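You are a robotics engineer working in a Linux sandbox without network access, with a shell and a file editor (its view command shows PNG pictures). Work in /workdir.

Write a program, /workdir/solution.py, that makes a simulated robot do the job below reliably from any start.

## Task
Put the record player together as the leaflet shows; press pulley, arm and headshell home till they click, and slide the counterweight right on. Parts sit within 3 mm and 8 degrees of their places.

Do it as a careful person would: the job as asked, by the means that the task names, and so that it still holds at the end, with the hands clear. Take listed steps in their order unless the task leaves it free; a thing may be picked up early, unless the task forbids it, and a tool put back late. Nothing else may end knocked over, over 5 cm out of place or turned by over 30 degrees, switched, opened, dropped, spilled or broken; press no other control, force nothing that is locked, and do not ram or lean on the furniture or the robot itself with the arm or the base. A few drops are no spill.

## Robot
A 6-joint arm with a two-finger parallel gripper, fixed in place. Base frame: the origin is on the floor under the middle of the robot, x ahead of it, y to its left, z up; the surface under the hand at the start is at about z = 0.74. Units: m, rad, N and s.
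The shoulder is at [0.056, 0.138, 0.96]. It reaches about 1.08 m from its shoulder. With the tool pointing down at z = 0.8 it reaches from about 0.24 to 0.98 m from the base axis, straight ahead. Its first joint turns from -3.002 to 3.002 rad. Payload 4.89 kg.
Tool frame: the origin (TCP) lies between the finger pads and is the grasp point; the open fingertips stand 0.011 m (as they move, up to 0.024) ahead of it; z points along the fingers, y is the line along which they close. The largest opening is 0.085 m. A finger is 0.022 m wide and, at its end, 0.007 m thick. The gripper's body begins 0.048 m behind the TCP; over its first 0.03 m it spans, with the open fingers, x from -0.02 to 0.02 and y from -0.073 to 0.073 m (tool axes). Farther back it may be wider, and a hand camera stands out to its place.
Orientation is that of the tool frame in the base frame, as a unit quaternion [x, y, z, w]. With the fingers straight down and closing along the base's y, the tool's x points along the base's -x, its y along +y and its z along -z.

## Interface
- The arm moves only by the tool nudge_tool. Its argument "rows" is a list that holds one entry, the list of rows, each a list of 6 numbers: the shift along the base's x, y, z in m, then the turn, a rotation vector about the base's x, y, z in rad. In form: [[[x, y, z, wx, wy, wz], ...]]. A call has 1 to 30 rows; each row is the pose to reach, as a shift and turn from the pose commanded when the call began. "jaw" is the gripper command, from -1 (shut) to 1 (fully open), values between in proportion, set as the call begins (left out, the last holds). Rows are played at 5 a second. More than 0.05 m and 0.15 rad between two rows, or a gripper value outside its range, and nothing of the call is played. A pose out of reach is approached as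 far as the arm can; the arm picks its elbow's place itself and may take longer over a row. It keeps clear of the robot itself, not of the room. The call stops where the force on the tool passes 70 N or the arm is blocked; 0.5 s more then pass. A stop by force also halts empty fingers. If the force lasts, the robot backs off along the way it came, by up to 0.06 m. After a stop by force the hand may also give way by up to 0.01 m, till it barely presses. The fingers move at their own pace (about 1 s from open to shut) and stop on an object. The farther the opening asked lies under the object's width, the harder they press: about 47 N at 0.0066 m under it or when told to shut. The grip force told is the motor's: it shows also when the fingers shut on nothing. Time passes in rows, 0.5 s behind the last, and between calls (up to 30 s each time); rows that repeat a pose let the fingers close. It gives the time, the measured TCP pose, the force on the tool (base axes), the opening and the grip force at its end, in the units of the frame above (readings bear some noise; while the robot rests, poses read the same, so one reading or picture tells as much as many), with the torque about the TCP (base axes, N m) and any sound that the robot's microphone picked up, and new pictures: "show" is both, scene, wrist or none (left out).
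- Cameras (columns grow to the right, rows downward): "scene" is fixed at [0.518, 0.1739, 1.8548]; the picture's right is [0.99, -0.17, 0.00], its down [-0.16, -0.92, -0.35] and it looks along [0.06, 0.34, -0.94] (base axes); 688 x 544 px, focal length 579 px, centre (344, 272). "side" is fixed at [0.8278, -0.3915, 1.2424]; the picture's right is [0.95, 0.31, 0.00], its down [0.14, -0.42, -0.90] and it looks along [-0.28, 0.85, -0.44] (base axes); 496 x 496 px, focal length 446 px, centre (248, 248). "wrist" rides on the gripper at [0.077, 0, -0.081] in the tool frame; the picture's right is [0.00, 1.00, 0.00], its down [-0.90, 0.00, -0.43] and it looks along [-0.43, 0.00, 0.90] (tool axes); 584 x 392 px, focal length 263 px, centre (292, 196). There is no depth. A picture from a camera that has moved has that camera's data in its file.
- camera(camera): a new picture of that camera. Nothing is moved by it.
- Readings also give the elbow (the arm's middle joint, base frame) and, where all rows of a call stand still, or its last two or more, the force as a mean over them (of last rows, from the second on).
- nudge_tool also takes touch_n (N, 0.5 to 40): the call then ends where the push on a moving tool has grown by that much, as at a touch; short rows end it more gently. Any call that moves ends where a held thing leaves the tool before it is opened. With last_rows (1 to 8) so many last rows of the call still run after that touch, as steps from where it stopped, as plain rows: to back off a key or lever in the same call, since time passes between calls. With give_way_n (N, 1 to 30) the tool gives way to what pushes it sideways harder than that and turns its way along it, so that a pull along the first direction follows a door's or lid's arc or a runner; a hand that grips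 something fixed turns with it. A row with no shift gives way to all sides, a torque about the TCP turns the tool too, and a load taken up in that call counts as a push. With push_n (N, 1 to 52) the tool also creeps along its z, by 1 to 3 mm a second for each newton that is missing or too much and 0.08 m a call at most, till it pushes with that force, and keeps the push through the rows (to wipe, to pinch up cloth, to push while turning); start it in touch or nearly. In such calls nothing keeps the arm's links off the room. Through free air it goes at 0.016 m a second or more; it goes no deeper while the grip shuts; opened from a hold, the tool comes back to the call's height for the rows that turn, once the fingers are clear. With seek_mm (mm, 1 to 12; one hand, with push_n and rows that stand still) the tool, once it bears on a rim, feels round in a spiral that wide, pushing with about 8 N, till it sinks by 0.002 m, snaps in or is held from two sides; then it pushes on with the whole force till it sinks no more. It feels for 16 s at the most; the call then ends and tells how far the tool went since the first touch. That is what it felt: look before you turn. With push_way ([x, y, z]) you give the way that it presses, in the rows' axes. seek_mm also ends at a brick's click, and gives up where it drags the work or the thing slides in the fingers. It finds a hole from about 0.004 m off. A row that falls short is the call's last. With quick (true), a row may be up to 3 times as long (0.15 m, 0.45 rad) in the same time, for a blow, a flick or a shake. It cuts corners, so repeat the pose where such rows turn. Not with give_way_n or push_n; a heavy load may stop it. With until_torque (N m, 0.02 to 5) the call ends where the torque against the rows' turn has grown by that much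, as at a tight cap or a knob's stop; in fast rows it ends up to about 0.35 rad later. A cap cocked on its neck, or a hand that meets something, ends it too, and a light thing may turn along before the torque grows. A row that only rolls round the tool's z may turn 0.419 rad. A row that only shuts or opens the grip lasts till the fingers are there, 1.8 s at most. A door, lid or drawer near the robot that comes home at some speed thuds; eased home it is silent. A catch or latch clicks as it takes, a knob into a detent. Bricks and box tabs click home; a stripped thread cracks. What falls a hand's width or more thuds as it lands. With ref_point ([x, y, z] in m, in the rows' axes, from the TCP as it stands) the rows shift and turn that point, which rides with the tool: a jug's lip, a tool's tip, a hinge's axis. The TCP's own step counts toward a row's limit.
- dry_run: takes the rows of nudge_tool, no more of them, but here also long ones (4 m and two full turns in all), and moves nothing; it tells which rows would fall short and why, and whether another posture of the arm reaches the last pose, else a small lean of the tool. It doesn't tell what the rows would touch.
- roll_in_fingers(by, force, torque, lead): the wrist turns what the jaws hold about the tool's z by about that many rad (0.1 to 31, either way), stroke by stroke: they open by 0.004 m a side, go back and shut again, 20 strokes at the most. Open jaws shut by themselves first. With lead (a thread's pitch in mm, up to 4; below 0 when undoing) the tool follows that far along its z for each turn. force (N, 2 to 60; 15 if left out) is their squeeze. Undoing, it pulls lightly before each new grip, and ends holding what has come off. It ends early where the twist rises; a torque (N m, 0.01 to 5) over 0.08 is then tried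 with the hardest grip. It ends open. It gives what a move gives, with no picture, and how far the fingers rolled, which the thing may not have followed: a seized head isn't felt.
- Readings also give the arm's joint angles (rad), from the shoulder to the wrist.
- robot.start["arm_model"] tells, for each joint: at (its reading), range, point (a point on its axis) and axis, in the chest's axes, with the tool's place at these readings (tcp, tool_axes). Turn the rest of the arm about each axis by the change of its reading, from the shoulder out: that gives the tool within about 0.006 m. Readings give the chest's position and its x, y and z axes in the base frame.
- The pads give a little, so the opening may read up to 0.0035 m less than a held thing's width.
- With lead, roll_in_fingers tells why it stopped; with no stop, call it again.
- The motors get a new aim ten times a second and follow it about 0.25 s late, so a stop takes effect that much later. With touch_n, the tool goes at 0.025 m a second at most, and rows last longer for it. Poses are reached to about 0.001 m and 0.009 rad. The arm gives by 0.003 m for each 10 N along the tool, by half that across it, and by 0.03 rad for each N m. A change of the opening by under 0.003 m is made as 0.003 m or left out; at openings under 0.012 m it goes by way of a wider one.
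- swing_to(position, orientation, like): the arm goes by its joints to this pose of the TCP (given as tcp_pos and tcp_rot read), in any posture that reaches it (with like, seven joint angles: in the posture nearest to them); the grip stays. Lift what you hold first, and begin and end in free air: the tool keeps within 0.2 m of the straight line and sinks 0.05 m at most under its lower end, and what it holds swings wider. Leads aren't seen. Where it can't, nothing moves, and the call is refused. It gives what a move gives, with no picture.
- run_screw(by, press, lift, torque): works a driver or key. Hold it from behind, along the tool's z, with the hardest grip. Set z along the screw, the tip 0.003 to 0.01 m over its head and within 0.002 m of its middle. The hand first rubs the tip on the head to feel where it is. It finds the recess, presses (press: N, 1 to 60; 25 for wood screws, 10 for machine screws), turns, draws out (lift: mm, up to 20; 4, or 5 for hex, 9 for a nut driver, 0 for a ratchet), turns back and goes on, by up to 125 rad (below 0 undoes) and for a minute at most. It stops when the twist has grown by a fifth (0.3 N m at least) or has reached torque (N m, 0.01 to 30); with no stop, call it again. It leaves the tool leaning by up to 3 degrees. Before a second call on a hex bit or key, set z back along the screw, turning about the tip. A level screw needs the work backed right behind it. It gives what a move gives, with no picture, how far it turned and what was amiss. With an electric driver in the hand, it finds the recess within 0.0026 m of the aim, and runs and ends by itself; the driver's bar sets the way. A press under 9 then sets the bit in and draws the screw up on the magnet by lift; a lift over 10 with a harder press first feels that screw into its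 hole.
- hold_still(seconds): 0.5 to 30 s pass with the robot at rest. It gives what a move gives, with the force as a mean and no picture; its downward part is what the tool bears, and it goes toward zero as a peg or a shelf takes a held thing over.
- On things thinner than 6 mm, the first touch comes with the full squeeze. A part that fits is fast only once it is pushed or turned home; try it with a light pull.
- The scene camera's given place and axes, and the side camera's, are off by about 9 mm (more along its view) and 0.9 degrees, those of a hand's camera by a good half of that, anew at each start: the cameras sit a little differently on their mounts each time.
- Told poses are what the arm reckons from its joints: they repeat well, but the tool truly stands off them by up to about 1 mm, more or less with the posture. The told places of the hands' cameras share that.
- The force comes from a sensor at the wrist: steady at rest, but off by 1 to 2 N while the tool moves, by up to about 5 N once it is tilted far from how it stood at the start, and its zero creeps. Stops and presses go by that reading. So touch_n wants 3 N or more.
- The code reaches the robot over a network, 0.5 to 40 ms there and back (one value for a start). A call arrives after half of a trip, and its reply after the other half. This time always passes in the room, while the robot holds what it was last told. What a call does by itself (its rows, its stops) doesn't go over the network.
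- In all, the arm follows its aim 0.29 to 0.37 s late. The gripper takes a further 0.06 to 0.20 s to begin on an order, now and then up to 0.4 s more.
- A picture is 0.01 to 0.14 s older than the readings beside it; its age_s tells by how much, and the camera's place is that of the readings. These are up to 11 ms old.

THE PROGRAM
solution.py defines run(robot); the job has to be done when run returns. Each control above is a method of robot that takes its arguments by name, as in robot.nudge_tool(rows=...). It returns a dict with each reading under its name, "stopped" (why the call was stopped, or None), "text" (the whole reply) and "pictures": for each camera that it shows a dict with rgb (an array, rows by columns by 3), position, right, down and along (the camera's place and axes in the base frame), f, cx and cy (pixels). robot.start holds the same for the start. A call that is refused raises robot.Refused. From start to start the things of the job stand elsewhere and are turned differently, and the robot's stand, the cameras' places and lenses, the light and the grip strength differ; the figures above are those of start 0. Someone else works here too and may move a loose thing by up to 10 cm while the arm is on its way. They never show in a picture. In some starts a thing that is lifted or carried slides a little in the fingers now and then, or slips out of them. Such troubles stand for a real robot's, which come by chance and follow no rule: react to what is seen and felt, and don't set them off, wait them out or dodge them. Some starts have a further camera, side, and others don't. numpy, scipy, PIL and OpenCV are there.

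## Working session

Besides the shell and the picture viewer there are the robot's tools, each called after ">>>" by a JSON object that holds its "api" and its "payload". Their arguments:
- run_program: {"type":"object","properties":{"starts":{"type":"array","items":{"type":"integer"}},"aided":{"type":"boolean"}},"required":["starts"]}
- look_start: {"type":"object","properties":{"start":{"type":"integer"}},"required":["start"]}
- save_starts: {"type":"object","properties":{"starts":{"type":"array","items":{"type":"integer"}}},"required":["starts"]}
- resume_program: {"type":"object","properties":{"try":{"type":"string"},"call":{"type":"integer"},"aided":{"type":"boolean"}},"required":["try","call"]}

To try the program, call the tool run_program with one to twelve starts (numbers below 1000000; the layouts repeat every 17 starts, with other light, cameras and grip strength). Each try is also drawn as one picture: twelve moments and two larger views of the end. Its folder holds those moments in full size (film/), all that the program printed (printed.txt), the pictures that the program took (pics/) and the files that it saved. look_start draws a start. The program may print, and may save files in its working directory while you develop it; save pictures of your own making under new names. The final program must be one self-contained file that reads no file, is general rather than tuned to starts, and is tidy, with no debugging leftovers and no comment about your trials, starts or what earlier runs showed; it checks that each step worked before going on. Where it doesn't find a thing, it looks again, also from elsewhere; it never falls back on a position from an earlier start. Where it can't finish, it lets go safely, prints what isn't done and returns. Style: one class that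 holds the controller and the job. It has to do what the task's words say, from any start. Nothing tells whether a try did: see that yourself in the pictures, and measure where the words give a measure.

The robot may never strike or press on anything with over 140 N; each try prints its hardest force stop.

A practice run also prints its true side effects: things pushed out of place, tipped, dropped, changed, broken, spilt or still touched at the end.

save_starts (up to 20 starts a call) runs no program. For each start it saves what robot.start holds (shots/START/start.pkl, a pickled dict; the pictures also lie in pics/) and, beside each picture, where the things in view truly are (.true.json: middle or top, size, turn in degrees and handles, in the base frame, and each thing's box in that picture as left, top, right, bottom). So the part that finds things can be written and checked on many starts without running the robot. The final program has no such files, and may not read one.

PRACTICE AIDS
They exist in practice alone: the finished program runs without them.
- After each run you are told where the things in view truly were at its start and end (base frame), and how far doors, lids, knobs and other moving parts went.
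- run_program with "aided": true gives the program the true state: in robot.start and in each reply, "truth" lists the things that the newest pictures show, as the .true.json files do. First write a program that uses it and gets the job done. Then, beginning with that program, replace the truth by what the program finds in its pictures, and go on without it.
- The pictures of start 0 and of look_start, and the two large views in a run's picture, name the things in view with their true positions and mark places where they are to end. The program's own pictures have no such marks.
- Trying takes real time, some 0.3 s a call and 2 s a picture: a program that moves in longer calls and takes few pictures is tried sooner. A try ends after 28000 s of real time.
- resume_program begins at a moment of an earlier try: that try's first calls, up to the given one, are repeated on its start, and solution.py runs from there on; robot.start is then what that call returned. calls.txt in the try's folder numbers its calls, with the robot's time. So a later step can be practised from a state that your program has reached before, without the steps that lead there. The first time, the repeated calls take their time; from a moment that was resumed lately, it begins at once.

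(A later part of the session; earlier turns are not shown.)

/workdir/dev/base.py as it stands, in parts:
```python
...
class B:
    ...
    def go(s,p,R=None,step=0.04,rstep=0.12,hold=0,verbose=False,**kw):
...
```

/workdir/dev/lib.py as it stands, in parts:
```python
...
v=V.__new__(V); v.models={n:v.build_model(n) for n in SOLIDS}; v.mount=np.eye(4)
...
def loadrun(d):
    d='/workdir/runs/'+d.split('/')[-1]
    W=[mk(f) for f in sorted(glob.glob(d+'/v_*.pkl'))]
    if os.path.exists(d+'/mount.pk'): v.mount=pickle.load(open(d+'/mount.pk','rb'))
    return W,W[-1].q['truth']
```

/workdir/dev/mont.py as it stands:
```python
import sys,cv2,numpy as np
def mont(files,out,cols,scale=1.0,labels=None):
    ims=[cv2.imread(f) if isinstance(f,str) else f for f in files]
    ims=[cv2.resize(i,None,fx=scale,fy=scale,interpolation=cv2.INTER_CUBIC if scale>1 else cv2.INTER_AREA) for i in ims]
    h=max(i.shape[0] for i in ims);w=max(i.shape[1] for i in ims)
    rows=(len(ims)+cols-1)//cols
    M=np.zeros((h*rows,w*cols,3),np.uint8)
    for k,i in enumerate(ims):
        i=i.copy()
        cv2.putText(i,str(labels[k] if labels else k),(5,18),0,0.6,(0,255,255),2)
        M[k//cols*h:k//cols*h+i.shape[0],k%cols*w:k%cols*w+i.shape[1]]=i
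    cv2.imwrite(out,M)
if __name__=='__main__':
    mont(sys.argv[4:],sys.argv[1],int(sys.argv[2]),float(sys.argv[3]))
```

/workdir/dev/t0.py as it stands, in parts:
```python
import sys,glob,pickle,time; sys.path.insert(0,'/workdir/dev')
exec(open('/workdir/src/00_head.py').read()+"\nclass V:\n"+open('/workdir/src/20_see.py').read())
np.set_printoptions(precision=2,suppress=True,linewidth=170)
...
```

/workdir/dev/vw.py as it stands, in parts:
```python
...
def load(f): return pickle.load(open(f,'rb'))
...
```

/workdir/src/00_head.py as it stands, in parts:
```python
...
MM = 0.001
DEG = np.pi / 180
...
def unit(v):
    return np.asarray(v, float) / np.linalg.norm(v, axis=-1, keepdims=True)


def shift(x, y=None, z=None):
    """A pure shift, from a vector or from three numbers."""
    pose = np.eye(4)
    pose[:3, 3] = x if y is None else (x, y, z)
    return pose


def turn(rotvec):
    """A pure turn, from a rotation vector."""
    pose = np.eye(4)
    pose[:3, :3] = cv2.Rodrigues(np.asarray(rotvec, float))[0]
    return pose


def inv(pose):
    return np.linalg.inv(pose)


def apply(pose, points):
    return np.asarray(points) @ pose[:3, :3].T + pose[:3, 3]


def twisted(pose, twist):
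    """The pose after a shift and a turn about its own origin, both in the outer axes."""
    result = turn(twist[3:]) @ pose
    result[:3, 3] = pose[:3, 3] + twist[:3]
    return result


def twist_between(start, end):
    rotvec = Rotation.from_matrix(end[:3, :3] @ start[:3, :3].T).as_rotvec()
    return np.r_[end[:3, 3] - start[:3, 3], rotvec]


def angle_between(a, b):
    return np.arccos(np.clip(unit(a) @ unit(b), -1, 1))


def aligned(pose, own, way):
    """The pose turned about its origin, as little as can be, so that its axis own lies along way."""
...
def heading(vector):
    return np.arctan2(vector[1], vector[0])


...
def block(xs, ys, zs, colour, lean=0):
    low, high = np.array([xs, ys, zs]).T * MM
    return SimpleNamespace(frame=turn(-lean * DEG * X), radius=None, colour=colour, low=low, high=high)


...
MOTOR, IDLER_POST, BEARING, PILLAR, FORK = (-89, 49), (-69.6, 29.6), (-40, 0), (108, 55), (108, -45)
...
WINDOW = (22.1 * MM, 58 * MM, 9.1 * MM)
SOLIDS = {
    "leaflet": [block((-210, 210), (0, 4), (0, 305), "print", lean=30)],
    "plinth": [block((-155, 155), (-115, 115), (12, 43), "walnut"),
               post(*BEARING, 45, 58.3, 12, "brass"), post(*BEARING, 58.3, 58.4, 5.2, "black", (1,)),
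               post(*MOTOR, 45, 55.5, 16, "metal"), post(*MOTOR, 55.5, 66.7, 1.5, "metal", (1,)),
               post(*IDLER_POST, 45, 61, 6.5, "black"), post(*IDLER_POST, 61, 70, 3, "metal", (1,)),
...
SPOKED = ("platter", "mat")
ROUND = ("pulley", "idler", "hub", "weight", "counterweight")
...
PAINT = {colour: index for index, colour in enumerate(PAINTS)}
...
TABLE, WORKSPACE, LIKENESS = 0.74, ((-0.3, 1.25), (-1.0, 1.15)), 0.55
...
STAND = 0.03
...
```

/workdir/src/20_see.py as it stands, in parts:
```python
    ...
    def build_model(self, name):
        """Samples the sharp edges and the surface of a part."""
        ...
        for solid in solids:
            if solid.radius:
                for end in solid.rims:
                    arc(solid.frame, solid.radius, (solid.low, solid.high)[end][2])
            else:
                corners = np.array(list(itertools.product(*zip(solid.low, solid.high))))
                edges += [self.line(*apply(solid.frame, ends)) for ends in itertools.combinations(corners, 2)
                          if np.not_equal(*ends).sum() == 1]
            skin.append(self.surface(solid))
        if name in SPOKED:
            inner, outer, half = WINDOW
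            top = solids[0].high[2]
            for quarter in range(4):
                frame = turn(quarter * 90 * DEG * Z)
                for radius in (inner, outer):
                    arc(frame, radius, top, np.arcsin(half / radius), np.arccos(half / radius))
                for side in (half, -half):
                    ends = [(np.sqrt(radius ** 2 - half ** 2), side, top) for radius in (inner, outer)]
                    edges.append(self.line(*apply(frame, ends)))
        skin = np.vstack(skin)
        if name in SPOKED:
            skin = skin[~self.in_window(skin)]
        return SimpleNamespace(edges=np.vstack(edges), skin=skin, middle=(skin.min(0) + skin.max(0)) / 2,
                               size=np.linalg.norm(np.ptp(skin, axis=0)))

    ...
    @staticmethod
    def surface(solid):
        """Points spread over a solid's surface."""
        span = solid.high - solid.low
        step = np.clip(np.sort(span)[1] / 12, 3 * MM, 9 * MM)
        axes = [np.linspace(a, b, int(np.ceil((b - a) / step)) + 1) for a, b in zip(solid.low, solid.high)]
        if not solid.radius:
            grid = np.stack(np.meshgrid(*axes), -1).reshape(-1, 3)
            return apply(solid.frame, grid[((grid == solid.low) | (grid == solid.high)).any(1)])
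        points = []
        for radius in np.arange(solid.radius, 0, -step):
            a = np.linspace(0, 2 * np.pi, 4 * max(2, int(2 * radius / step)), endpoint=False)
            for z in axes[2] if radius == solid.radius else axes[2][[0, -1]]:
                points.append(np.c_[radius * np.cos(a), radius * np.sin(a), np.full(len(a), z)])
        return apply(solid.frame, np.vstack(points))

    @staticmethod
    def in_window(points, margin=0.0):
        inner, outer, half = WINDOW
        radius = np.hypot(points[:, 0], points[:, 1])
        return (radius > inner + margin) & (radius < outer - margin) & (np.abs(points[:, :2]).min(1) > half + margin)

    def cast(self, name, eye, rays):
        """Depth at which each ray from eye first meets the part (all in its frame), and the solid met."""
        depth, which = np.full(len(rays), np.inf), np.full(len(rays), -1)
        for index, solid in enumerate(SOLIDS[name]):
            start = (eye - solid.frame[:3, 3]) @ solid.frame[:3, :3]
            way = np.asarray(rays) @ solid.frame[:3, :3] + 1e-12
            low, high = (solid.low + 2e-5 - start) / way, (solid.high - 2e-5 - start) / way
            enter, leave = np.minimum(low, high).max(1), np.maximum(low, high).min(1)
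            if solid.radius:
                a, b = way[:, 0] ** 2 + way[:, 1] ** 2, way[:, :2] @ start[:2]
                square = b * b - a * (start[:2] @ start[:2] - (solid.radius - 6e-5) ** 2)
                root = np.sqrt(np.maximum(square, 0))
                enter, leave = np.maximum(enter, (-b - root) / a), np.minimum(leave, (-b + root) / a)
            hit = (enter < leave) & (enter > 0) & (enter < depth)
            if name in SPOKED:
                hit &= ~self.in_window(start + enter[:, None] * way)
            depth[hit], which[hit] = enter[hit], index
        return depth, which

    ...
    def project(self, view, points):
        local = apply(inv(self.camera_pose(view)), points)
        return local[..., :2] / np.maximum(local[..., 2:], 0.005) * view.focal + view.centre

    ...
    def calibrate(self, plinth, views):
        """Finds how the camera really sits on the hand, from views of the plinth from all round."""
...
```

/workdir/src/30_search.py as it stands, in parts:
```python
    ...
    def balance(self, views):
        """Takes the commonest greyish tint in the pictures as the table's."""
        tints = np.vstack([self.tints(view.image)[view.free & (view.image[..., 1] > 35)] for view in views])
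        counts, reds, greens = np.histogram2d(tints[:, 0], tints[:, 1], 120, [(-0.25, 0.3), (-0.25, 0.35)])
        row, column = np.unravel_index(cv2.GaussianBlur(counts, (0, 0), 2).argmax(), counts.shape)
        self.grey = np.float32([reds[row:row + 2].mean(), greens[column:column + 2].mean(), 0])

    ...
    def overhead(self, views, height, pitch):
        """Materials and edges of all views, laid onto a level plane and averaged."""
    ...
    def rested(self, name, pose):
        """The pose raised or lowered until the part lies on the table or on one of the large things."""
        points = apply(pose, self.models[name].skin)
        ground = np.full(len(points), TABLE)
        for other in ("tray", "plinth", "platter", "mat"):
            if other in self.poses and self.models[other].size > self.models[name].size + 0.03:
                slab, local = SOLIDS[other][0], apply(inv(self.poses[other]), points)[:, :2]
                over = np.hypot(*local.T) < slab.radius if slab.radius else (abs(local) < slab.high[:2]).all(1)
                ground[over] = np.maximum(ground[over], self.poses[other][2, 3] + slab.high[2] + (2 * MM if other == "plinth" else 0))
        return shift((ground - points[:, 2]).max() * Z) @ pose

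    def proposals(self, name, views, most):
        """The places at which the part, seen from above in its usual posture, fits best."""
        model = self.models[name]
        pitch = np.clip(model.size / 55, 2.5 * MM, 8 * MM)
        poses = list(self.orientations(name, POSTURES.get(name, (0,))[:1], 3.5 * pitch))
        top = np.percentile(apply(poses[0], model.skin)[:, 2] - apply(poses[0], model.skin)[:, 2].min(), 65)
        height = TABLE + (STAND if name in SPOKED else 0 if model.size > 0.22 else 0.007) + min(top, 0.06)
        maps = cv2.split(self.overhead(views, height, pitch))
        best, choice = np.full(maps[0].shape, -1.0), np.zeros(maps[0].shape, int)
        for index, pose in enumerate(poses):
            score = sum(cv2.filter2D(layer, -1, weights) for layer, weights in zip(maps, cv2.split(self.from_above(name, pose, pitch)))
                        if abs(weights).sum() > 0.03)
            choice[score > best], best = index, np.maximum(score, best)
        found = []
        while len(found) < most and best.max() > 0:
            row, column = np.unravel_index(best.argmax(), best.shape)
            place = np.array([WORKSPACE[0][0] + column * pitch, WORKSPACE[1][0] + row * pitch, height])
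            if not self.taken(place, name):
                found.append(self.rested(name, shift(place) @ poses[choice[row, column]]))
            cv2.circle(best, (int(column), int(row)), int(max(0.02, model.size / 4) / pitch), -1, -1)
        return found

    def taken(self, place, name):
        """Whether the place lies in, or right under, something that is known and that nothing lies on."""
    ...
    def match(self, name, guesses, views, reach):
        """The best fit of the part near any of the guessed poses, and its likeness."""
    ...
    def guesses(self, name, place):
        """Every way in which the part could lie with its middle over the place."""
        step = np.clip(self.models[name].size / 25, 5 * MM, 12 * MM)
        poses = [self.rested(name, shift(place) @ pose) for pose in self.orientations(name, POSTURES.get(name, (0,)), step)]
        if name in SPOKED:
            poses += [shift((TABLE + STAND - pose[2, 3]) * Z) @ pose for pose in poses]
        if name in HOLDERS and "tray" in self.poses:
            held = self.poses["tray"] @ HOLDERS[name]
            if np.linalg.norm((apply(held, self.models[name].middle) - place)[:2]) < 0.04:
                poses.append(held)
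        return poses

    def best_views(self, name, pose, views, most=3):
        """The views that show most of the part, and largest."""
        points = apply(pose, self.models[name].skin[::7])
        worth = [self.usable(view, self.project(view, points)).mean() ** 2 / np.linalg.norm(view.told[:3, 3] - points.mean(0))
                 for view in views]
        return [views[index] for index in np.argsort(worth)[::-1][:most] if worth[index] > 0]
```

View /workdir/dev/a.png

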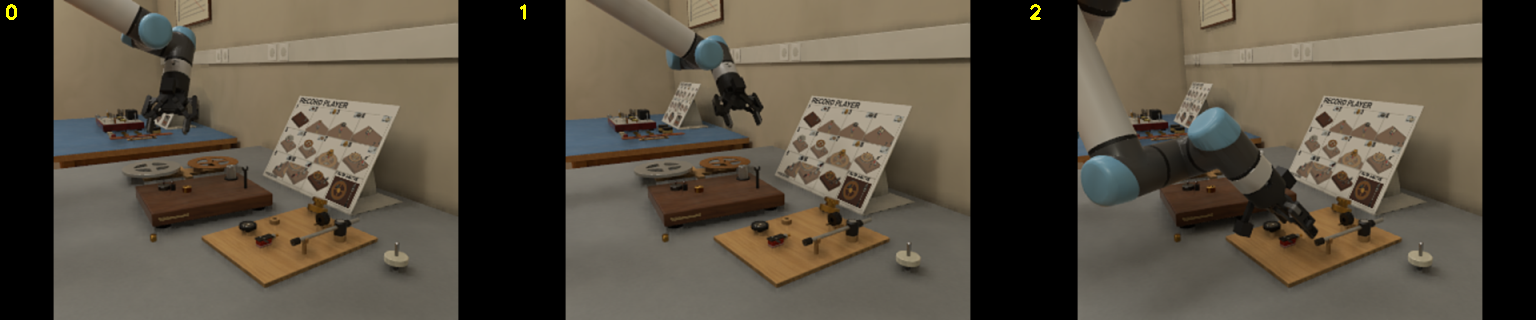

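```bash
cd /workdir && cat >> src/00_head.py <<'E'


def seat(on, pose, way, entry, clicks=False):
    """Where a part belongs on another, the way it goes in, and how far it runs in."""
    return SimpleNamespace(on=on, pose=pose, way=way, entry=entry * MM, clicks=clicks)


def on_plinth(place, height):
    return shift(np.array([*place, height]) * MM)


# The steps, in the leaflet's order.
SEATS = {"pulley": seat("plinth", on_plinth(MOTOR, 56.5), -Z, 11, clicks=True),
         "idler": seat("plinth", on_plinth(IDLER_POST, 61), -Z, 10),
         "hub": seat("plinth", on_plinth(BEARING, 44), -Z, 15),
         "platter": seat("plinth", on_plinth(BEARING, 71), -Z, 28),
         "mat": seat("plinth", on_plinth(BEARING, 81), -Z, 18),
         "weight": seat("plinth", on_plinth(BEARING, 84), -Z, 15),
         "arm": seat("plinth", on_plinth(PILLAR, 102.5), -Z, 15, clicks=True),
         "counterweight": seat("arm", shift(0, 33.2 * MM, 0) @ turn(-90 * DEG * X), -Y, 32),
         "headshell": seat("arm", shift(0, -130.3 * MM, 0), Y, 10, clicks=True)}


def handle(frame, low, high, width, spins=(0,)):
    """A line along the frame's z on which pads close, along the frame's y turned by one of the spins."""
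    return SimpleNamespace(frame=frame @ shift(0, 0, (low + high) / 2 * MM), length=(high - low) * MM, width=width * MM, spins=spins)


UPRIGHT, LENGTHWISE, ACROSS_SPOKES = np.eye(4), turn(-90 * DEG * X), turn(45 * DEG * Z)
HANDLES = {"pulley": [handle(UPRIGHT, 0, 13.5, 14)], "idler": [handle(UPRIGHT, 0.5, 7, 40)],
           "hub": [handle(UPRIGHT, 16, 26, 42)], "platter": [handle(ACROSS_SPOKES, 0, 10, 47.8)],
           "mat": [handle(ACROSS_SPOKES, 0, 3, 47.8)],
           "weight": [handle(UPRIGHT, 24, 33.5, 37.8), handle(UPRIGHT, 0, 14, 51.6)],
           "arm": [handle(UPRIGHT, -17, 9.5, 26, (90, 270)), handle(LENGTHWISE, 26, 56, 9.2, range(0, 360, 15)),
                   handle(LENGTHWISE, -50, -15, 8, range(0, 360, 15))],
           "counterweight": [handle(UPRIGHT, -9, 9, 30)],
           "headshell": [handle(LENGTHWISE @ shift(0, -2 * MM, 0), -29, -7, 17.4, (90, 270))]}

# The tool with its fingers down and the camera toward the robot; half a pad's width; the widest opening.
DOWN, PAD, OPEN = turn(180 * DEG * Y), 0.011, 0.085


class Setback(Exception):
    """Something did not go as planned; the step is begun anew."""
E
cat > src/40_plan.py <<'E'
    # ------------------------------------------------------------------ reach and room

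    def joints(self, tools):
        """The six joint angles for tool poses, with NaN where the arm cannot or should not go."""
        axis = tools[..., :3, 2]
        x, y, z = np.moveaxis(tools[..., :3, 3] - 0.242 * axis - self.shoulder, -1, 0)
        with np.errstate(invalid="ignore"):
            pan = np.arctan2(y, x) - np.arcsin(0.134 / np.hypot(x, y))
            out, side = np.stack([np.cos(pan), np.sin(pan), 0 * pan], -1), np.stack([-np.sin(pan), np.cos(pan), 0 * pan], -1)
            pitch = np.arctan2(-(axis * out).sum(-1), -axis[..., 2])
            far, high = np.sqrt(x * x + y * y - 0.134 ** 2) - 0.1 * np.cos(pitch), z + 0.1 * np.sin(pitch)
            elbow = np.arccos((far ** 2 + high ** 2 - 0.425 ** 2 - 0.392 ** 2) / (2 * 0.425 * 0.392))
            lift = np.arctan2(far, high) - np.arctan2(0.392 * np.sin(elbow), 0.425 + 0.392 * np.cos(elbow))
            roll = np.arctan2((tools[..., :3, 0] * side).sum(-1), (tools[..., :3, 1] * side).sum(-1))
            angles = np.stack([pan, lift, elbow, pitch, np.arccos((axis * side).sum(-1)), roll], -1)
            fine = (elbow > 0.22) & (far > 0.19) & (abs(roll) < 2.98) & (abs(pan) < 2.5)
        return np.where(fine[..., None], angles, np.nan)

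    @staticmethod
    def tool_turn(angles):
        pan, _, _, pitch, yaw, roll = angles
        return turn(pan * Z) @ turn(pitch * Y) @ turn((90 * DEG - yaw) * X) @ DOWN @ turn(roll * Z)

    def within_reach(self, tool):
        """The tool pose, moved toward or away from the robot as little as is needed to reach it."""
        out = unit((tool[:3, 3] - self.shoulder) * [1, 1, 0])
        tools = np.array([shift(out * step * sign) @ tool for step in np.arange(0, 0.3, 0.005) for sign in (-1, 1)])
        reached = np.isfinite(self.joints(tools)[:, 0])
        return tools[reached.argmax()]

    @staticmethod
    def fingertip(width):
        """How far the fingertips stand ahead of the tool's origin at this opening."""
        return np.sqrt(0.0575 ** 2 - (width / 2 - 0.0057) ** 2) - 0.033

    def hand(self, width):
        """Boxes, in the tool frame, round the fingers at this opening, the gripper's body and the camera."""
        half, tip = width / 2 / MM, self.fingertip(width) / MM
        finger = [((-11, 11), (half, half + 7.5), (tip - 37, tip)), ((-11, 11), (half, half + 14), (tip - 45, tip - 27)),
                  ((-14, 14), (half, half + 25), (tip - 52, tip - 36)), ((-14, 14), (half, half + 33), (tip - 64, tip - 43)),
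                  ((-21, 21), (0, max(half + 32, 52)), (-80, -46)), ((-21, 21), (0, 73), (-105, -60))]
        boxes = finger + [(xs, (-ys[1], -ys[0]), zs) for xs, ys, zs in finger]
        boxes += [((-50, 42), (-42, 42), (-150, -76)), ((42, 112), (-28, 28), (-130, -66))]
        return [block(*box, "black") for box in boxes]

    def hand_points(self, width):
        key = round(width, 4)
        if key not in self.hands:
            self.hands[key] = np.vstack([self.surface(box, 4 * MM if box.high[2] > 0 else 16 * MM) for box in self.hand(width)])
        return self.hands[key]

    def distance(self, name, pose, points):
        """Each point's distance from the part; it is negative inside."""
        result = np.full(points.shape[:-1], np.inf)
        for solid in SOLIDS[name]:
            local = apply(inv(pose @ solid.frame), points)
            beyond = np.maximum(solid.low - local, local - solid.high)
            if solid.radius:
                beyond = np.stack([np.hypot(local[..., 0], local[..., 1]) - solid.radius, beyond[..., 2]], -1)
            apart = np.linalg.norm(np.maximum(beyond, 0), axis=-1) + np.minimum(beyond.max(-1), 0)
            result = np.minimum(result, np.maximum(apart, self.window_depth(local)) if name in SPOKED else apart)
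        return result

    def room(self, points, skip=(), limit=0.03):
        """Each point's distance from the table and from all known things, counted up to the limit."""
        result = np.minimum(points[..., 2] - self.table, limit)
        for name, pose in self.poses.items():
            if name not in skip:
                model = self.models[name]
                local = apply(inv(pose), points)
                near = ((local > model.skin.min(0) - limit) & (local < model.skin.max(0) + limit)).all(-1)
                if near.any():
                    result[near] = np.minimum(result[near], self.distance(name, pose, points[near]))
        return result

    def clearance(self, tools, points, skip=(), limit=0.03):
        """For each tool pose, the least room round points of the tool frame and round the wrist."""
        world = np.einsum("nij,pj->npi", tools[:, :3, :3], points) + tools[:, None, :3, 3]
        pan, _, _, pitch = np.nan_to_num(self.joints(tools)).T[:4]
        wrist = tools[:, :3, 3] - 0.242 * tools[:, :3, 2]
        knuckle = wrist - 0.1 * np.c_[np.cos(pan) * np.cos(pitch), np.sin(pan) * np.cos(pitch), -np.sin(pitch)]
        links = np.stack([wrist + 0.06 * tools[:, :3, 2], wrist, knuckle, knuckle - 0.13 * np.c_[-np.sin(pan), np.cos(pan), 0 * pan]], 1)
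        return np.minimum(self.room(world, skip, limit).min(1), self.room(links, skip, limit + 0.07).min(1) - 0.07)

    # ------------------------------------------------------------------ grips

    def grips(self, name):
        """All ways to hold the part: the tool pose in the part's frame, the width held, and a cost."""
        if name not in self.grip_lists:
            grips = []
            for line in HANDLES[name]:
                along = np.linspace(-line.length / 2, line.length / 2, 25)
                tip = self.fingertip(line.width)
                slants = range(0, 360, 5 if name in SPOKED else 15) if len(line.spins) < 3 else (90, 270)
                for slant, aside, past in itertools.product(slants, np.arange(-12, 13, 3) * MM, np.arange(-4, 17, 1.5) * MM):
                    tool = turn(slant * DEG * Y) @ DOWN @ shift(aside, 0, past - tip)
                    local = apply(inv(tool), along[:, None] * Z)
                    hold = np.clip(np.minimum(PAD - abs(local[:, 0]), tip - local[:, 2]) / (3 * MM), 0, 1)
                    share = hold.mean() * line.length / min(line.length, 0.014)
                    if share > 0.25:
                        for spin in line.spins:
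                            frame = line.frame @ turn(spin * DEG * Z)
                            lever = np.linalg.norm(frame[:3, 3] - self.models[name].middle * (name != "arm"))
                            cost = 1.2 * max(0, 1 - share) + 20 * abs(aside) + 8 * abs(past - 0.006) + 6 * lever
                            grips.append((frame @ tool, line.width, cost))
            self.grip_lists[name] = [np.array(column) for column in zip(*grips)]
        return self.grip_lists[name]

    def alikes(self, name, pose):
        """The poses that differ from this one only by the part's symmetry."""
        if name in ROUND:
            level = np.cross(Z, pose[:3, 2])
            if np.linalg.norm(level) > 0.02:
                pose = aligned(pose, Y, level) if pose[:3, 1] @ level > 0 else aligned(pose, Y, -level)
        count = 24 if name in ROUND else 4 if name in SPOKED else 1
        return np.array([pose @ turn(2 * np.pi * index / count * Z) for index in range(count)])

    def effort(self, tools, widths):
        """A cost for the arm's posture; it is infinite out of reach, at a steep slant or in the table."""
        angles = self.joints(tools)
        slant = np.arccos(np.clip(-tools[..., 2, 2], -1, 1))
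        lowest = tools[..., 2, 3] + tools[..., 2, 2] * self.fingertip(widths) - PAD * abs(tools[..., 2, 0])
        cost = 0.9 * slant + 0.5 * slant ** 2 + 0.08 * abs(angles[..., 5]) + 2 * np.maximum(0, 0.45 - angles[..., 2])
        cost += np.maximum(0, abs(angles[..., 5]) - 2.6)
        return np.where(np.isfinite(cost) & (slant < 62 * DEG) & (lowest > self.table + 0.8 * MM), cost, np.inf)

    def stance(self, name, poses, grip, width, efforts):
        """The best of the poses to hold the part in by this grip: the cost, that pose and the fingers' opening."""
        order = np.argsort(efforts)[:np.isfinite(efforts).sum()]
        poses, efforts = poses[order], efforts[order]
        shut = self.clearance(poses @ grip, self.hand_points(width), (name,), 0.008)
        best = np.inf, None, None
        for gap in (0.008, 0.005, 0.003, 0.002):
            points, viable = self.hand_points(width + 2 * gap), shut > 0.8 * MM
            if viable.any() and self.distance(name, np.eye(4), apply(grip, points)).min() > 1.2 * MM:
                free = np.minimum(shut[viable], self.clearance(poses[viable] @ grip, points, (name,), 0.008))
                costs = np.where(free > 0.8 * MM, efforts[viable] + 0.6 * np.exp(-free / 0.002) + 0.0012 / gap - 0.15, np.inf)
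                if costs.min() < best[0]:
                    best = costs.min(), poses[viable][costs.argmin()], width + 2 * gap
            if best[0] < efforts[0] + 0.1:
                break
        return best

    def carry_plan(self, name, start, goal, patience=120):
        """The best grip with which the part can be both taken at start and left at goal, if there is one."""
        grips, widths, costs = self.grips(name)
        ends = [self.alikes(name, pose) for pose in (start, goal)]
        efforts = [self.effort(poses @ grips[:, None], widths[:, None]) for poses in ends]
        bounds = costs + efforts[0].min(1) + efforts[1].min(1)
        best = SimpleNamespace(cost=np.inf)
        for index in np.argsort(bounds)[:patience]:
            if bounds[index] >= best.cost - 0.03:
                break
            first, take, opening = self.stance(name, ends[0], grips[index], widths[index], efforts[0][index])
            if costs[index] + first + efforts[1][index].min() < best.cost:
                second, leave, release = self.stance(name, ends[1], grips[index], widths[index], efforts[1][index])
                if costs[index] + first + second < best.cost:
                    best = SimpleNamespace(cost=costs[index] + first + second, grip=grips[index], width=widths[index],
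                                           take=take, opening=opening, leave=leave, release=release)
        return best if np.isfinite(best.cost) else None

    def free_spots(self, name):
        """Bare places on the table, handy to the arm, at which the part can be put down."""
        spots = []
        for radius, azimuth in itertools.product(np.arange(0.4, 0.8, 0.03), np.arange(-70, 110, 4) * DEG):
            spot = np.array([self.shoulder[0] + radius * np.cos(azimuth), self.shoulder[1] + radius * np.sin(azimuth), self.table])
            column, row = ((spot[:2] - np.array(WORKSPACE)[:, 0]) / 0.01).round().astype(int)
            if 0 <= row < self.bare.shape[0] and 0 <= column < self.bare.shape[1]:
                others = [np.linalg.norm(apply(pose, self.models[other].skin)[:, :2] - spot[:2], axis=1).min()
                          for other, pose in self.poses.items() if other != name]
                spots.append((min(self.bare[row, column], 0.14, *others) - 0.2 * abs(radius - 0.58), spot))
        chosen = []
        for _, spot in sorted(spots, key=lambda entry: -entry[0]):
            if len(chosen) < 3 and all(np.linalg.norm(spot - other) > 0.1 for other in chosen):
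                chosen.append(spot)
        return chosen

    def stopovers(self, name):
        """Groups of poses in which the part can be left to be taken anew, the more useful ones first."""
        if name == "arm":
            yield [self.seat_pose(name) @ turn(yaw * DEG * Z) for yaw in range(30, 301, 30)], True
        leans = {"arm": (90, -90), "counterweight": (90, 0), "pulley": (0, 90), "headshell": (0, 90, -90),
                 "hub": (0, 45), "weight": (0, 105)}.get(name, (0,))
        for lean, spot in itertools.product(leans, self.free_spots(name)):
            facing = heading(spot - self.shoulder)
            yaws = (0,) if name in ROUND and lean == 0 else range(0, 360, 45)
            poses = [shift(spot) @ turn((facing + yaw * DEG) * Z) @ turn(lean * DEG * Y) @ shift(-self.models[name].middle) for yaw in yaws]
            poses = [self.rested(name, pose) for pose in poses]
            yield [pose for pose in poses if self.room(apply(pose, self.models[name].skin) + 0.02 * Z, (name,)).min() > 0.019], False

    def next_move(self, name):
        """How to carry the part to its seat or, failing that, to a place from where that is easier."""
        start, goal = self.poses[name], self.seat_pose(name)
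        plan = self.carry_plan(name, start, goal)
        if plan:
            return plan, True
        for last in (True, False):
            for poses, in_seat in self.stopovers(name):
                plans = []
                for pose in poses:
                    turned = angle_between(pose[:3, 2], start[:3, 2]) > 0.6
                    drop = 3 * MM if name in ROUND and turned else 0
                    there = (last or turned) and self.carry_plan(name, start, shift(drop * Z) @ pose, 60)
                    onward = there and (not last or self.carry_plan(name, pose, goal, 30))
                    if onward:
                        plans.append((there.cost + (onward.cost if last else 0), there))
                if plans:
                    return min(plans, key=lambda entry: entry[0])[1], in_seat
        raise Setback(f"there is no way to grip the {name}")

    def seat_pose(self, name):
        return self.poses[SEATS[name].on] @ SEATS[name].pose
E
cat > src/50_move.py <<'E'
    # ------------------------------------------------------------------ moving

    def note(self, reply):
        self.tool = shift(reply["tcp_pos"]) @ turn(Rotation.from_quat(reply["tcp_rot"]).as_rotvec())
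        self.width, self.force = reply["grip_width"], np.array(reply["force"])
        self.clicked = self.clicked or "click" in reply["text"].lower()
        return reply

    def nudge(self, rows, **options):
        try:
            return self.note(self.robot.nudge_tool(rows=[np.asarray(rows, float).tolist()], **options))
        except self.robot.Refused as refusal:
            raise Setback(f"a move was refused: {refusal}") from refusal

    def follow(self, tools, **options):
        """Takes the tool along straight lines through the poses; returns why it stopped early, if it did."""
        rows, last = [], self.tool
        for tool in tools:
            twist = twist_between(last, tool)
            count = int(max(np.linalg.norm(twist[:3]) / 0.04, np.linalg.norm(twist[3:]) / 0.12)) + 1
            rows += [twisted(last, twist * (index + 1) / count) for index in range(count)]
            last = tool
        for first in range(0, len(rows), 22):
            batch = rows[first:first + 22]
            reply = self.nudge([twist_between(self.tool, row) for row in batch], **options)
            if reply["stopped"]:
                return reply["stopped"]
            if not options and np.linalg.norm(self.tool[:3, 3] - batch[-1][:3, 3]) > 0.008:
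                return "it fell short"
        return None

    def move(self, *tools):
        """A move through free air, ending at rest."""
        why = self.follow([*tools, tools[-1]])
        if why:
            raise Setback(f"a move was stopped: {why}")

    def carried_points(self):
        points = self.hand_points(round(self.width / 0.005) * 0.005)
        return np.vstack([points, apply(inv(self.grip), self.models[self.held].skin)]) if self.held else points

    def travel(self, goal):
        """Up, round the robot at the least height that clears everything, and down to the goal."""
        ends = np.array([self.within_reach(self.tool), goal])
        angles, offsets = self.joints(ends), ends[:, :3, 3] - self.shoulder
        if not np.isfinite(angles[1, 0]):
            raise Setback("the place is out of reach")
        if not np.isfinite(angles[0, 0]):
            angles[0] = self.joints(self.within_reach(self.tool @ turn(-0.2 * np.sign(self.roll()) * Z)))
        radii, azimuths = np.hypot(*offsets.T[:2]), heading(offsets.T)
        count = int(max(np.linalg.norm(np.diff(offsets, axis=0)) / 0.035, abs(np.diff(angles[:, [0, 3, 4, 5]], axis=0)).max() / 0.1)) + 2
        level = []
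        for share in np.linspace(0, 1, count):
            mix = np.array([1 - share, share])
            level.append(shift(self.shoulder * [1, 1, 0] + mix @ radii * np.array([np.cos(mix @ azimuths), np.sin(mix @ azimuths), 0]))
                         @ self.tool_turn(mix @ angles))
        for height in np.arange(min(ends[:, 2, 3].max(), 1.2), 1.22, 0.02):
            path = np.array([self.within_reach(shift(height * Z) @ tool) for tool in level])
            if self.clearance(path, self.carried_points(), (self.held,)).min() > 0.014:
                break
        self.move(path[0], *path, path[-1], goal)

    def set_jaws(self, width, rows=1):
        self.nudge(np.zeros((rows, 6)), jaw=float(np.clip(2 * width / OPEN - 1, -1, 1)))

    def creep(self, tool, force):
        """Moves slowly toward the pose until the tool bears on something; returns how far short it is."""
        way = unit(tool[:3, 3] - self.tool[:3, 3])
        why = self.follow([tool], touch_n=force)
        return (tool[:3, 3] - self.tool[:3, 3]) @ way, why

    # ------------------------------------------------------------------ looking

    def picture(self):
        shot = self.robot.camera(camera="wrist")["pictures"]["wrist"]
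        axes = Rotation.from_matrix(np.column_stack([shot["right"], shot["down"], shot["along"]]))
        view = SimpleNamespace(told=shift(shot["position"]) @ turn(axes.as_rotvec()), slack=np.zeros(3), tool=self.tool,
                               focal=shot["f"], centre=np.array([shot["cx"], shot["cy"]]) - 0.5,
                               image=cv2.GaussianBlur(np.float32(shot["rgb"]), (0, 0), 0.6))
        covered = np.ones(view.image.shape[:2], np.uint8)
        covered[4:-4, 4:-4] = 0
        for index, box in enumerate(self.hand(self.width)[:-2]):
            corners = np.array(list(itertools.product(*zip(box.low, box.high))))
            pixels = self.project(view, apply(self.tool, corners)).clip(-3000, 3000)
            cv2.fillConvexPoly(covered, cv2.convexHull(np.int32(np.rint(pixels))), 1)
        margin = 5 if self.calibrated else 31
        view.free = cv2.dilate(covered, np.ones((margin, margin))) == 0
        return view

    def viewpoint(self, target, distance, yaw=0.0, slant=0.0, aside=(0, 0)):
        """A tool pose in free air from which the camera sees the target; the yaw counts from facing outward."""
        frame = turn((heading(target - self.shoulder) + yaw) * Z)
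        tool = frame @ turn(-slant * Y) @ DOWN
        tool[:3, 3] = target + apply(frame, [*aside, 0]) - apply(tool, LENS + distance * GAZE)
        for _ in range(20):
            tool = self.within_reach(tool)
            if self.clearance(tool[None], self.carried_points(), (self.held,), 0.04)[0] > 0.03:
                break
            tool = shift(0.015 * Z) @ tool
        return tool

    def look_from(self, tools):
        views = []
        for tool in tools:
            self.travel(tool)
            views.append(self.picture())
        return views

    def survey(self, lap):
        """Pictures of the whole table in two arcs; each further lap looks from other places."""
        tools = []
        for radius, height, slant, step, sign in ((0.5, 1.15, 0.2, 32, -1), (0.76, 1.11, 0, 23, 1)):
            for azimuth in np.arange(-52 + 0.4 * (lap % 2) * step, 92, step)[::sign] * DEG:
                frame = shift(self.shoulder * [1, 1, 0]) @ turn(azimuth * Z)
                lower = 0.1 * min(lap, 1) * (radius < 0.6)
                tools.append(self.within_reach(frame @ shift(radius + lower, 0, height - 1.5 * lower) @ turn(slant * Y) @ DOWN))
        return self.look_from(tools)

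    def inspect(self, name, place):
        """Looks closely at the place from three sides; returns the part's best fit there and its likeness."""
        distance = np.clip(0.14 + 0.6 * self.models[name].size, 0.165, 0.3)
        asides = np.array([(0.04, 0.075), (0.04, -0.075), (0, 0)]) * distance / 0.17
        views = self.look_from([self.viewpoint(place, distance, aside=aside) for aside in asides])
        guesses = self.guesses(name, place)
        if name in self.poses:
            guesses.append(self.poses[name])
        if name in SEATS and SEATS[name].on in self.poses:
            guesses.append(self.seat_pose(name))
        return self.match(name, guesses, views, 0.02)

    def search(self, name, views):
        """Likely poses of the part, judged by distant views, with their likeness."""
        reach = 0.08 if name == "leaflet" else 0.02
        for pose in self.proposals(name, views, 6):
            place = apply(pose, self.models[name].middle)
            yield self.match(name, self.guesses(name, place), self.best_views(name, pose, views), reach)

    def spot(self, name, views):
        """The most likely pose of the part in distant views, or None."""
        found = []
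        for pose, likeness in self.search(name, views):
            found.append((likeness, pose))
            if likeness > 0.68:
                break
        likeness, pose = max(found, key=lambda entry: entry[0], default=(0, None))
        return pose if likeness > 0.4 else None

    def find(self, name):
        """Makes sure where the part is by a close look, searching for it if it is not where it was."""
        middle = self.models[name].middle
        self.set_jaws(OPEN)
        if name in self.poses:
            place = apply(self.poses[name], middle)
            pose, likeness = self.inspect(name, place)
            if likeness > LIKENESS:
                self.poses[name] = pose
                return
            del self.poses[name]
        for lap in range(3):
            found = sorted(self.search(name, self.survey(lap)), key=lambda entry: -entry[1])
            for rough, _ in found[:3]:
                pose, likeness = self.inspect(name, apply(rough, middle))
                if likeness > LIKENESS:
                    self.poses[name] = pose
                    return
        raise Setback(f"the {name} is not to be seen")

    def take_stock(self):
        """Surveys the table, sets the camera right on the plinth, and notes where everything lies."""
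        for lap in range(3):
            views = self.survey(lap)
            self.balance(views)
            self.poses = {name: pose for name in ("plinth", "leaflet") for pose in [self.spot(name, views)] if pose is not None}
            if len(self.poses) == 2 and self.set_camera():
                break
        else:
            raise Setback("the plinth or the leaflet is not to be seen")
        for name in ("leaflet", "tray", "platter", "mat", "weight", "hub", "idler", "arm", "counterweight", "headshell", "pulley"):
            pose = self.spot(name, views)
            if pose is not None:
                self.poses[name] = pose
        bare = self.overhead(views, self.table, 0.01)[..., PAINT["table"]] > 0.25
        self.bare = 0.01 * cv2.distanceTransform(cv2.medianBlur(np.uint8(bare), 3), cv2.DIST_L2, 3)

    def set_camera(self):
        rough = self.poses["plinth"]
        views = self.look_from([self.viewpoint(rough[:3, 3] + 0.05 * Z, *view) for view in (
            (0.27, 0, -0.2), (0.25, 1.4, 0.1), (0.22, 2.6, -0.1), (0.22, 0, 0.3), (0.2, -1.4, 0), (0.25, -2.6, 0.2))])
        fits = []
        for yaw in (0, np.pi):
            self.mount = np.eye(4)
            for view in views:
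                view.slack = np.zeros(3)
            pose = self.calibrate(rough @ turn(yaw * Z), views)
            fits.append((self.likeness("plinth", pose, views)[0], pose, self.mount))
        likeness, self.poses["plinth"], self.mount = max(fits, key=lambda entry: entry[0])
        self.table, self.calibrated = self.poses["plinth"][2, 3], likeness > LIKENESS
        return self.calibrated
E
cat >> src/00_head.py <<'E'


# The camera's place and line of sight in the tool frame.
LENS, GAZE = np.array([0.077, 0, -0.081]), unit([-0.43, 0, 0.9])
E
python3 - <<'E'
s=open('/workdir/src/20_see.py').read()
s=s.replace('''    def surface(solid):
        """Points spread over a solid's surface."""
        span = solid.high - solid.low
        step = np.clip(np.sort(span)[1] / 12, 3 * MM, 9 * MM)
''','''    def surface(solid, step):
        """Points spread over a solid's surface."""
''')
s=s.replace("skin.append(self.surface(solid))","skin.append(self.surface(solid, np.clip(np.median(solid.high - solid.low) / 12, 3 * MM, 9 * MM)))")
s=s.replace('''    def in_window(points, margin=0.0):
        inner, outer, half = WINDOW
        radius = np.hypot(points[:, 0], points[:, 1])
        return (radius > inner + margin) & (radius < outer - margin) & (np.abs(points[:, :2]).min(1) > half + margin)
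''','''    def window_depth(points):
        """How far points lie within a window of the platter or the mat."""
        inner, outer, half = WINDOW
        radius = np.hypot(points[..., 0], points[..., 1])
        return np.minimum(np.minimum(radius - inner, outer - radius), np.abs(points[..., :2]).min(-1) - half)
''')
s=s.replace("skin[~self.in_window(skin)]","skin[self.window_depth(skin) < 0]").replace("hit &= ~self.in_window(start + enter[:, None] * way)","hit &= self.window_depth(start + enter[:, None] * way) < 0")
open('/workdir/src/20_see.py','w').write(s)
s=open('/workdir/src/30_search.py').read()
s=s.replace("ground = np.full(len(points), TABLE)","ground = np.full(len(points), self.table)").replace("shift((TABLE + STAND - pose[2, 3]) * Z)","shift((self.table + STAND - pose[2, 3]) * Z)").replace("height = TABLE + (","height = self.table + (")
s=s.replace("            if not self.taken(place, name):","            if name == \"arm\" or not self.taken(place, name):")
open('/workdir/src/30_search.py','w').write(s)
E
cat > src/10_init.py <<'E'
    """The controller and the job."""

    def __init__(self, robot):
        self.robot = robot
        self.models = {name: self.build_model(name) for name in SOLIDS}
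        self.hands, self.grip_lists = {}, {}
        self.shoulder = np.add(robot.start["chest position"], robot.start["arm_model"]["point"][0])
        self.mount, self.calibrated, self.grey = np.eye(4), False, np.zeros(3)
        self.table, self.bare = TABLE, None
        self.poses, self.done = {}, []
        self.held = self.grip = None
        self.tool, self.width, self.force, self.clicked = None, OPEN, None, False
        self.note(robot.start)

E
cat > dev/t5.py <<'E'
from lib import *
v.hands={};v.grip_lists={};v.shoulder=np.array([.06,0,.96]);v.table=.74
for n in HANDLES: t0=time.time(); print(n,len(v.grips(n)[0]),'%.1f'%(time.time()-t0),end='; ')
print(len(v.hand_points(.02)))
for d in sorted(glob.glob('/workdir/runs/00[67]_*'))[int(sys.argv[1]):int(sys.argv[2])]:
    W,T=loadrun(d); S=[w for w in W if w.name=='survey']; v.balance(S); v.poses=pickle.load(open(d+'/surv.pk','rb'))[0]
    bare = v.overhead(S, v.table, 0.01)[..., PAINT["table"]] > 0.25
    v.bare = 0.01 * cv2.distanceTransform(cv2.medianBlur(np.uint8(bare), 3), cv2.DIST_L2, 3)
    print(d[-8:],end=' ')
    for n in SEATS:
        if n not in v.poses:
            if n=='arm': v.poses[n]=v.seat_pose(n)
            continue
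        t0=time.time()
        try:
            p,ins=v.next_move(n); sl=[np.arccos(-(x@p.grip)[2,2])/DEG for x in (p.take,p.leave)]
            print('%s %.1f %d/%d w%.0f o%.0f%s %.0fs|'%(n[:3],p.cost,*sl,p.width*1e3,p.opening*1e3,'' if ins and np.allclose(p.leave[:3,3],v.seat_pose(n)[:3,3]) and (n!='arm' or np.allclose(p.leave,v.seat_pose(n))) else ' STOP%d'%ins,time.time()-t0),end=' ',flush=True)
        except Setback as e: print(n,'FAIL %.0fs|'%(time.time()-t0),end=' ')
        v.poses[n]=v.seat_pose(n)
    print()
E
cd dev; export OMP_NUM_THREADS=1 OPENBLAS_NUM_THREADS=1; timeout 500 python3 t5.py 0 6 > /tmp/o1 2>&1 & timeout 500 python3 t5.py 6 12 >/tmp/o2 2>&1; wait; cat /tmp/o1; tail -n +2 /tmp/o2
```

```text
pulley 1996 0.1; idler 1766 0.1; hub 1916 0.1; platter 5648 0.3; mat 5040 0.3; weight 3870 0.2; arm 13768 0.3; counterweight 2320 0.1; headshell 4744 0.2; 1116
6_start0 pul 1.0 8/0 w14 o30 2s| idl 0.3 7/0 w40 o56 1s| mat 0.9 19/19 w48 o64 0s| wei 0.8 4/14 w38 o54 0s| cou 0.2 1/0 w30 o46 0s| hea 0.4 7/0 w17 o33 0s| 
_start10 pul 1.0 4/0 w14 o30 1s| idl 0.1 1/0 w40 o56 0s| hub 0.1 1/0 w42 o58 0s| pla 0.3 0/0 w48 o64 1s| mat FAIL 3s| wei 0.1 0/0 w38 o54 0s| arm 2.7 45/44 w9 o19 1s| cou 0.2 1/0 w30 o46 0s| hea 0.3 2/0 w17 o33 0s| 
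_start11 pul 0.7 4/0 w14 o30 2s| idl 0.1 1/0 w40 o56 0s| hub 0.1 0/0 w42 o58 0s| pla 0.2 0/0 w48 o64 1s| mat FAIL 3s| wei 0.1 0/0 w38 o54 0s| cou 0.3 1/0 w30 o46 0s| hea 0.4 1/0 w17 o33 0s| 
6_start5 pul 0.7 2/0 w14 o30 3s| idl 0.1 1/0 w40 o56 0s| hub 0.1 0/0 w42 o58 0s| pla 0.2 0/0 w48 o64 1s| wei 0.2 2/0 w38 o54 0s| cou 0.2 1/0 w30 o46 0s| hea 0.3 6/0 w17 o33 0s| 
start109 pul 0.9 7/1 w14 o30 2s| idl 0.1 1/1 w40 o56 0s| hub 0.1 1/1 w42 o58 0s| pla 0.3 0/1 w48 o64 1s| mat FAIL 3s| wei 0.3 8/1 w38 o54 0s| arm 3.0 37/58 w9 o19 STOP1 3s| cou 0.2 2/1 w30 o46 0s| hea 0.3 2/1 w17 o33 0s| 
start127 pul 0.6 0/0 w14 o30 2s| idl 0.2 4/0 w40 o56 0s| hub 0.1 1/0 w42 o58 0s| pla 0.3 0/0 w48 o64 1s| mat FAIL 2s| wei 0.7 13/15 w38 o54 0s| arm 3.1 41/59 w8 o14 1s| cou 0.3 0/0 w30 o46 0s| hea 0.2 2/0 w17 o33 0s| 
_start18 pul 0.5 1/0 w14 o30 3s| idl 0.2 5/0 w40 o56 0s| hub 0.1 0/0 w42 o58 0s| pla 0.2 0/0 w48 o64 1s| mat FAIL 3s| wei 0.1 0/0 w38 o54 0s| arm 0.3 1/0 w26 o42 0s| cou 0.2 1/0 w30 o46 0s| hea 0.3 1/0 w17 o33 0s| 
start184 pul 0.9 4/0 w14 o30 2s| idl 0.2 4/0 w40 o56 2s| hub 0.2 1/0 w42 o58 1s| pla 0.3 0/0 w48 o64 2s| mat FAIL 3s| wei 0.1 1/0 w38 o54 0s| arm 3.0 37/59 w9 o19 1s| cou 0.8 16/14 w30 o46 0s| hea 0.3 2/0 w17 o33 0s| 
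start202 pul 3.4 25/60 w14 o30 STOP0 38s| idl 0.1 2/0 w40 o56 0s| hub 0.1 0/0 w42 o58 0s| pla 0.3 0/0 w48 o64 1s| mat FAIL 3s| wei 0.1 0/0 w38 o54 0s| arm 0.9 9/15 w8 o24 STOP0 4s| cou 0.3 3/0 w30 o46 0s| hea 0.7 16/0 w17 o33 0s| 
_start36 pul 0.8 8/0 w14 o30 4s| idl 0.2 4/0 w40 o56 1s| hub 0.2 0/0 w42 o58 0s| pla 0.3 0/0 w48 o64 1s| mat FAIL 3s| wei 0.1 0/0 w38 o54 0s| arm 3.0 35/60 w9 o19 1s| cou 0.3 1/0 w30 o46 0s| hea 0.4 4/0 w17 o33 0s| 
_start54 pul 0.5 0/0 w14 o30 3s| idl 0.2 4/0 w40 o56 0s| hub 0.1 1/0 w42 o58 0s| pla 0.3 0/0 w48 o64 1s| mat FAIL 3s| wei 0.2 2/0 w38 o54 0s| arm 2.6 30/59 w9 o25 1s| cou 0.2 0/0 w30 o46 0s| hea 0.3 2/0 w17 o33 0s| 
_start72 pul 0.9 5/0 w14 o30 2s| idl 0.1 4/0 w40 o56 0s| hub 0.2 4/0 w42 o58 0s| pla 0.2 0/0 w48 o64 1s| mat FAIL 3s| wei 0.1 0/0 w38 o54 0s| arm 3.4 48/44 w8 o12 0s| cou 0.2 4/0 w30 o46 0s| hea 0.4 8/0 w17 o33 0s| 
```

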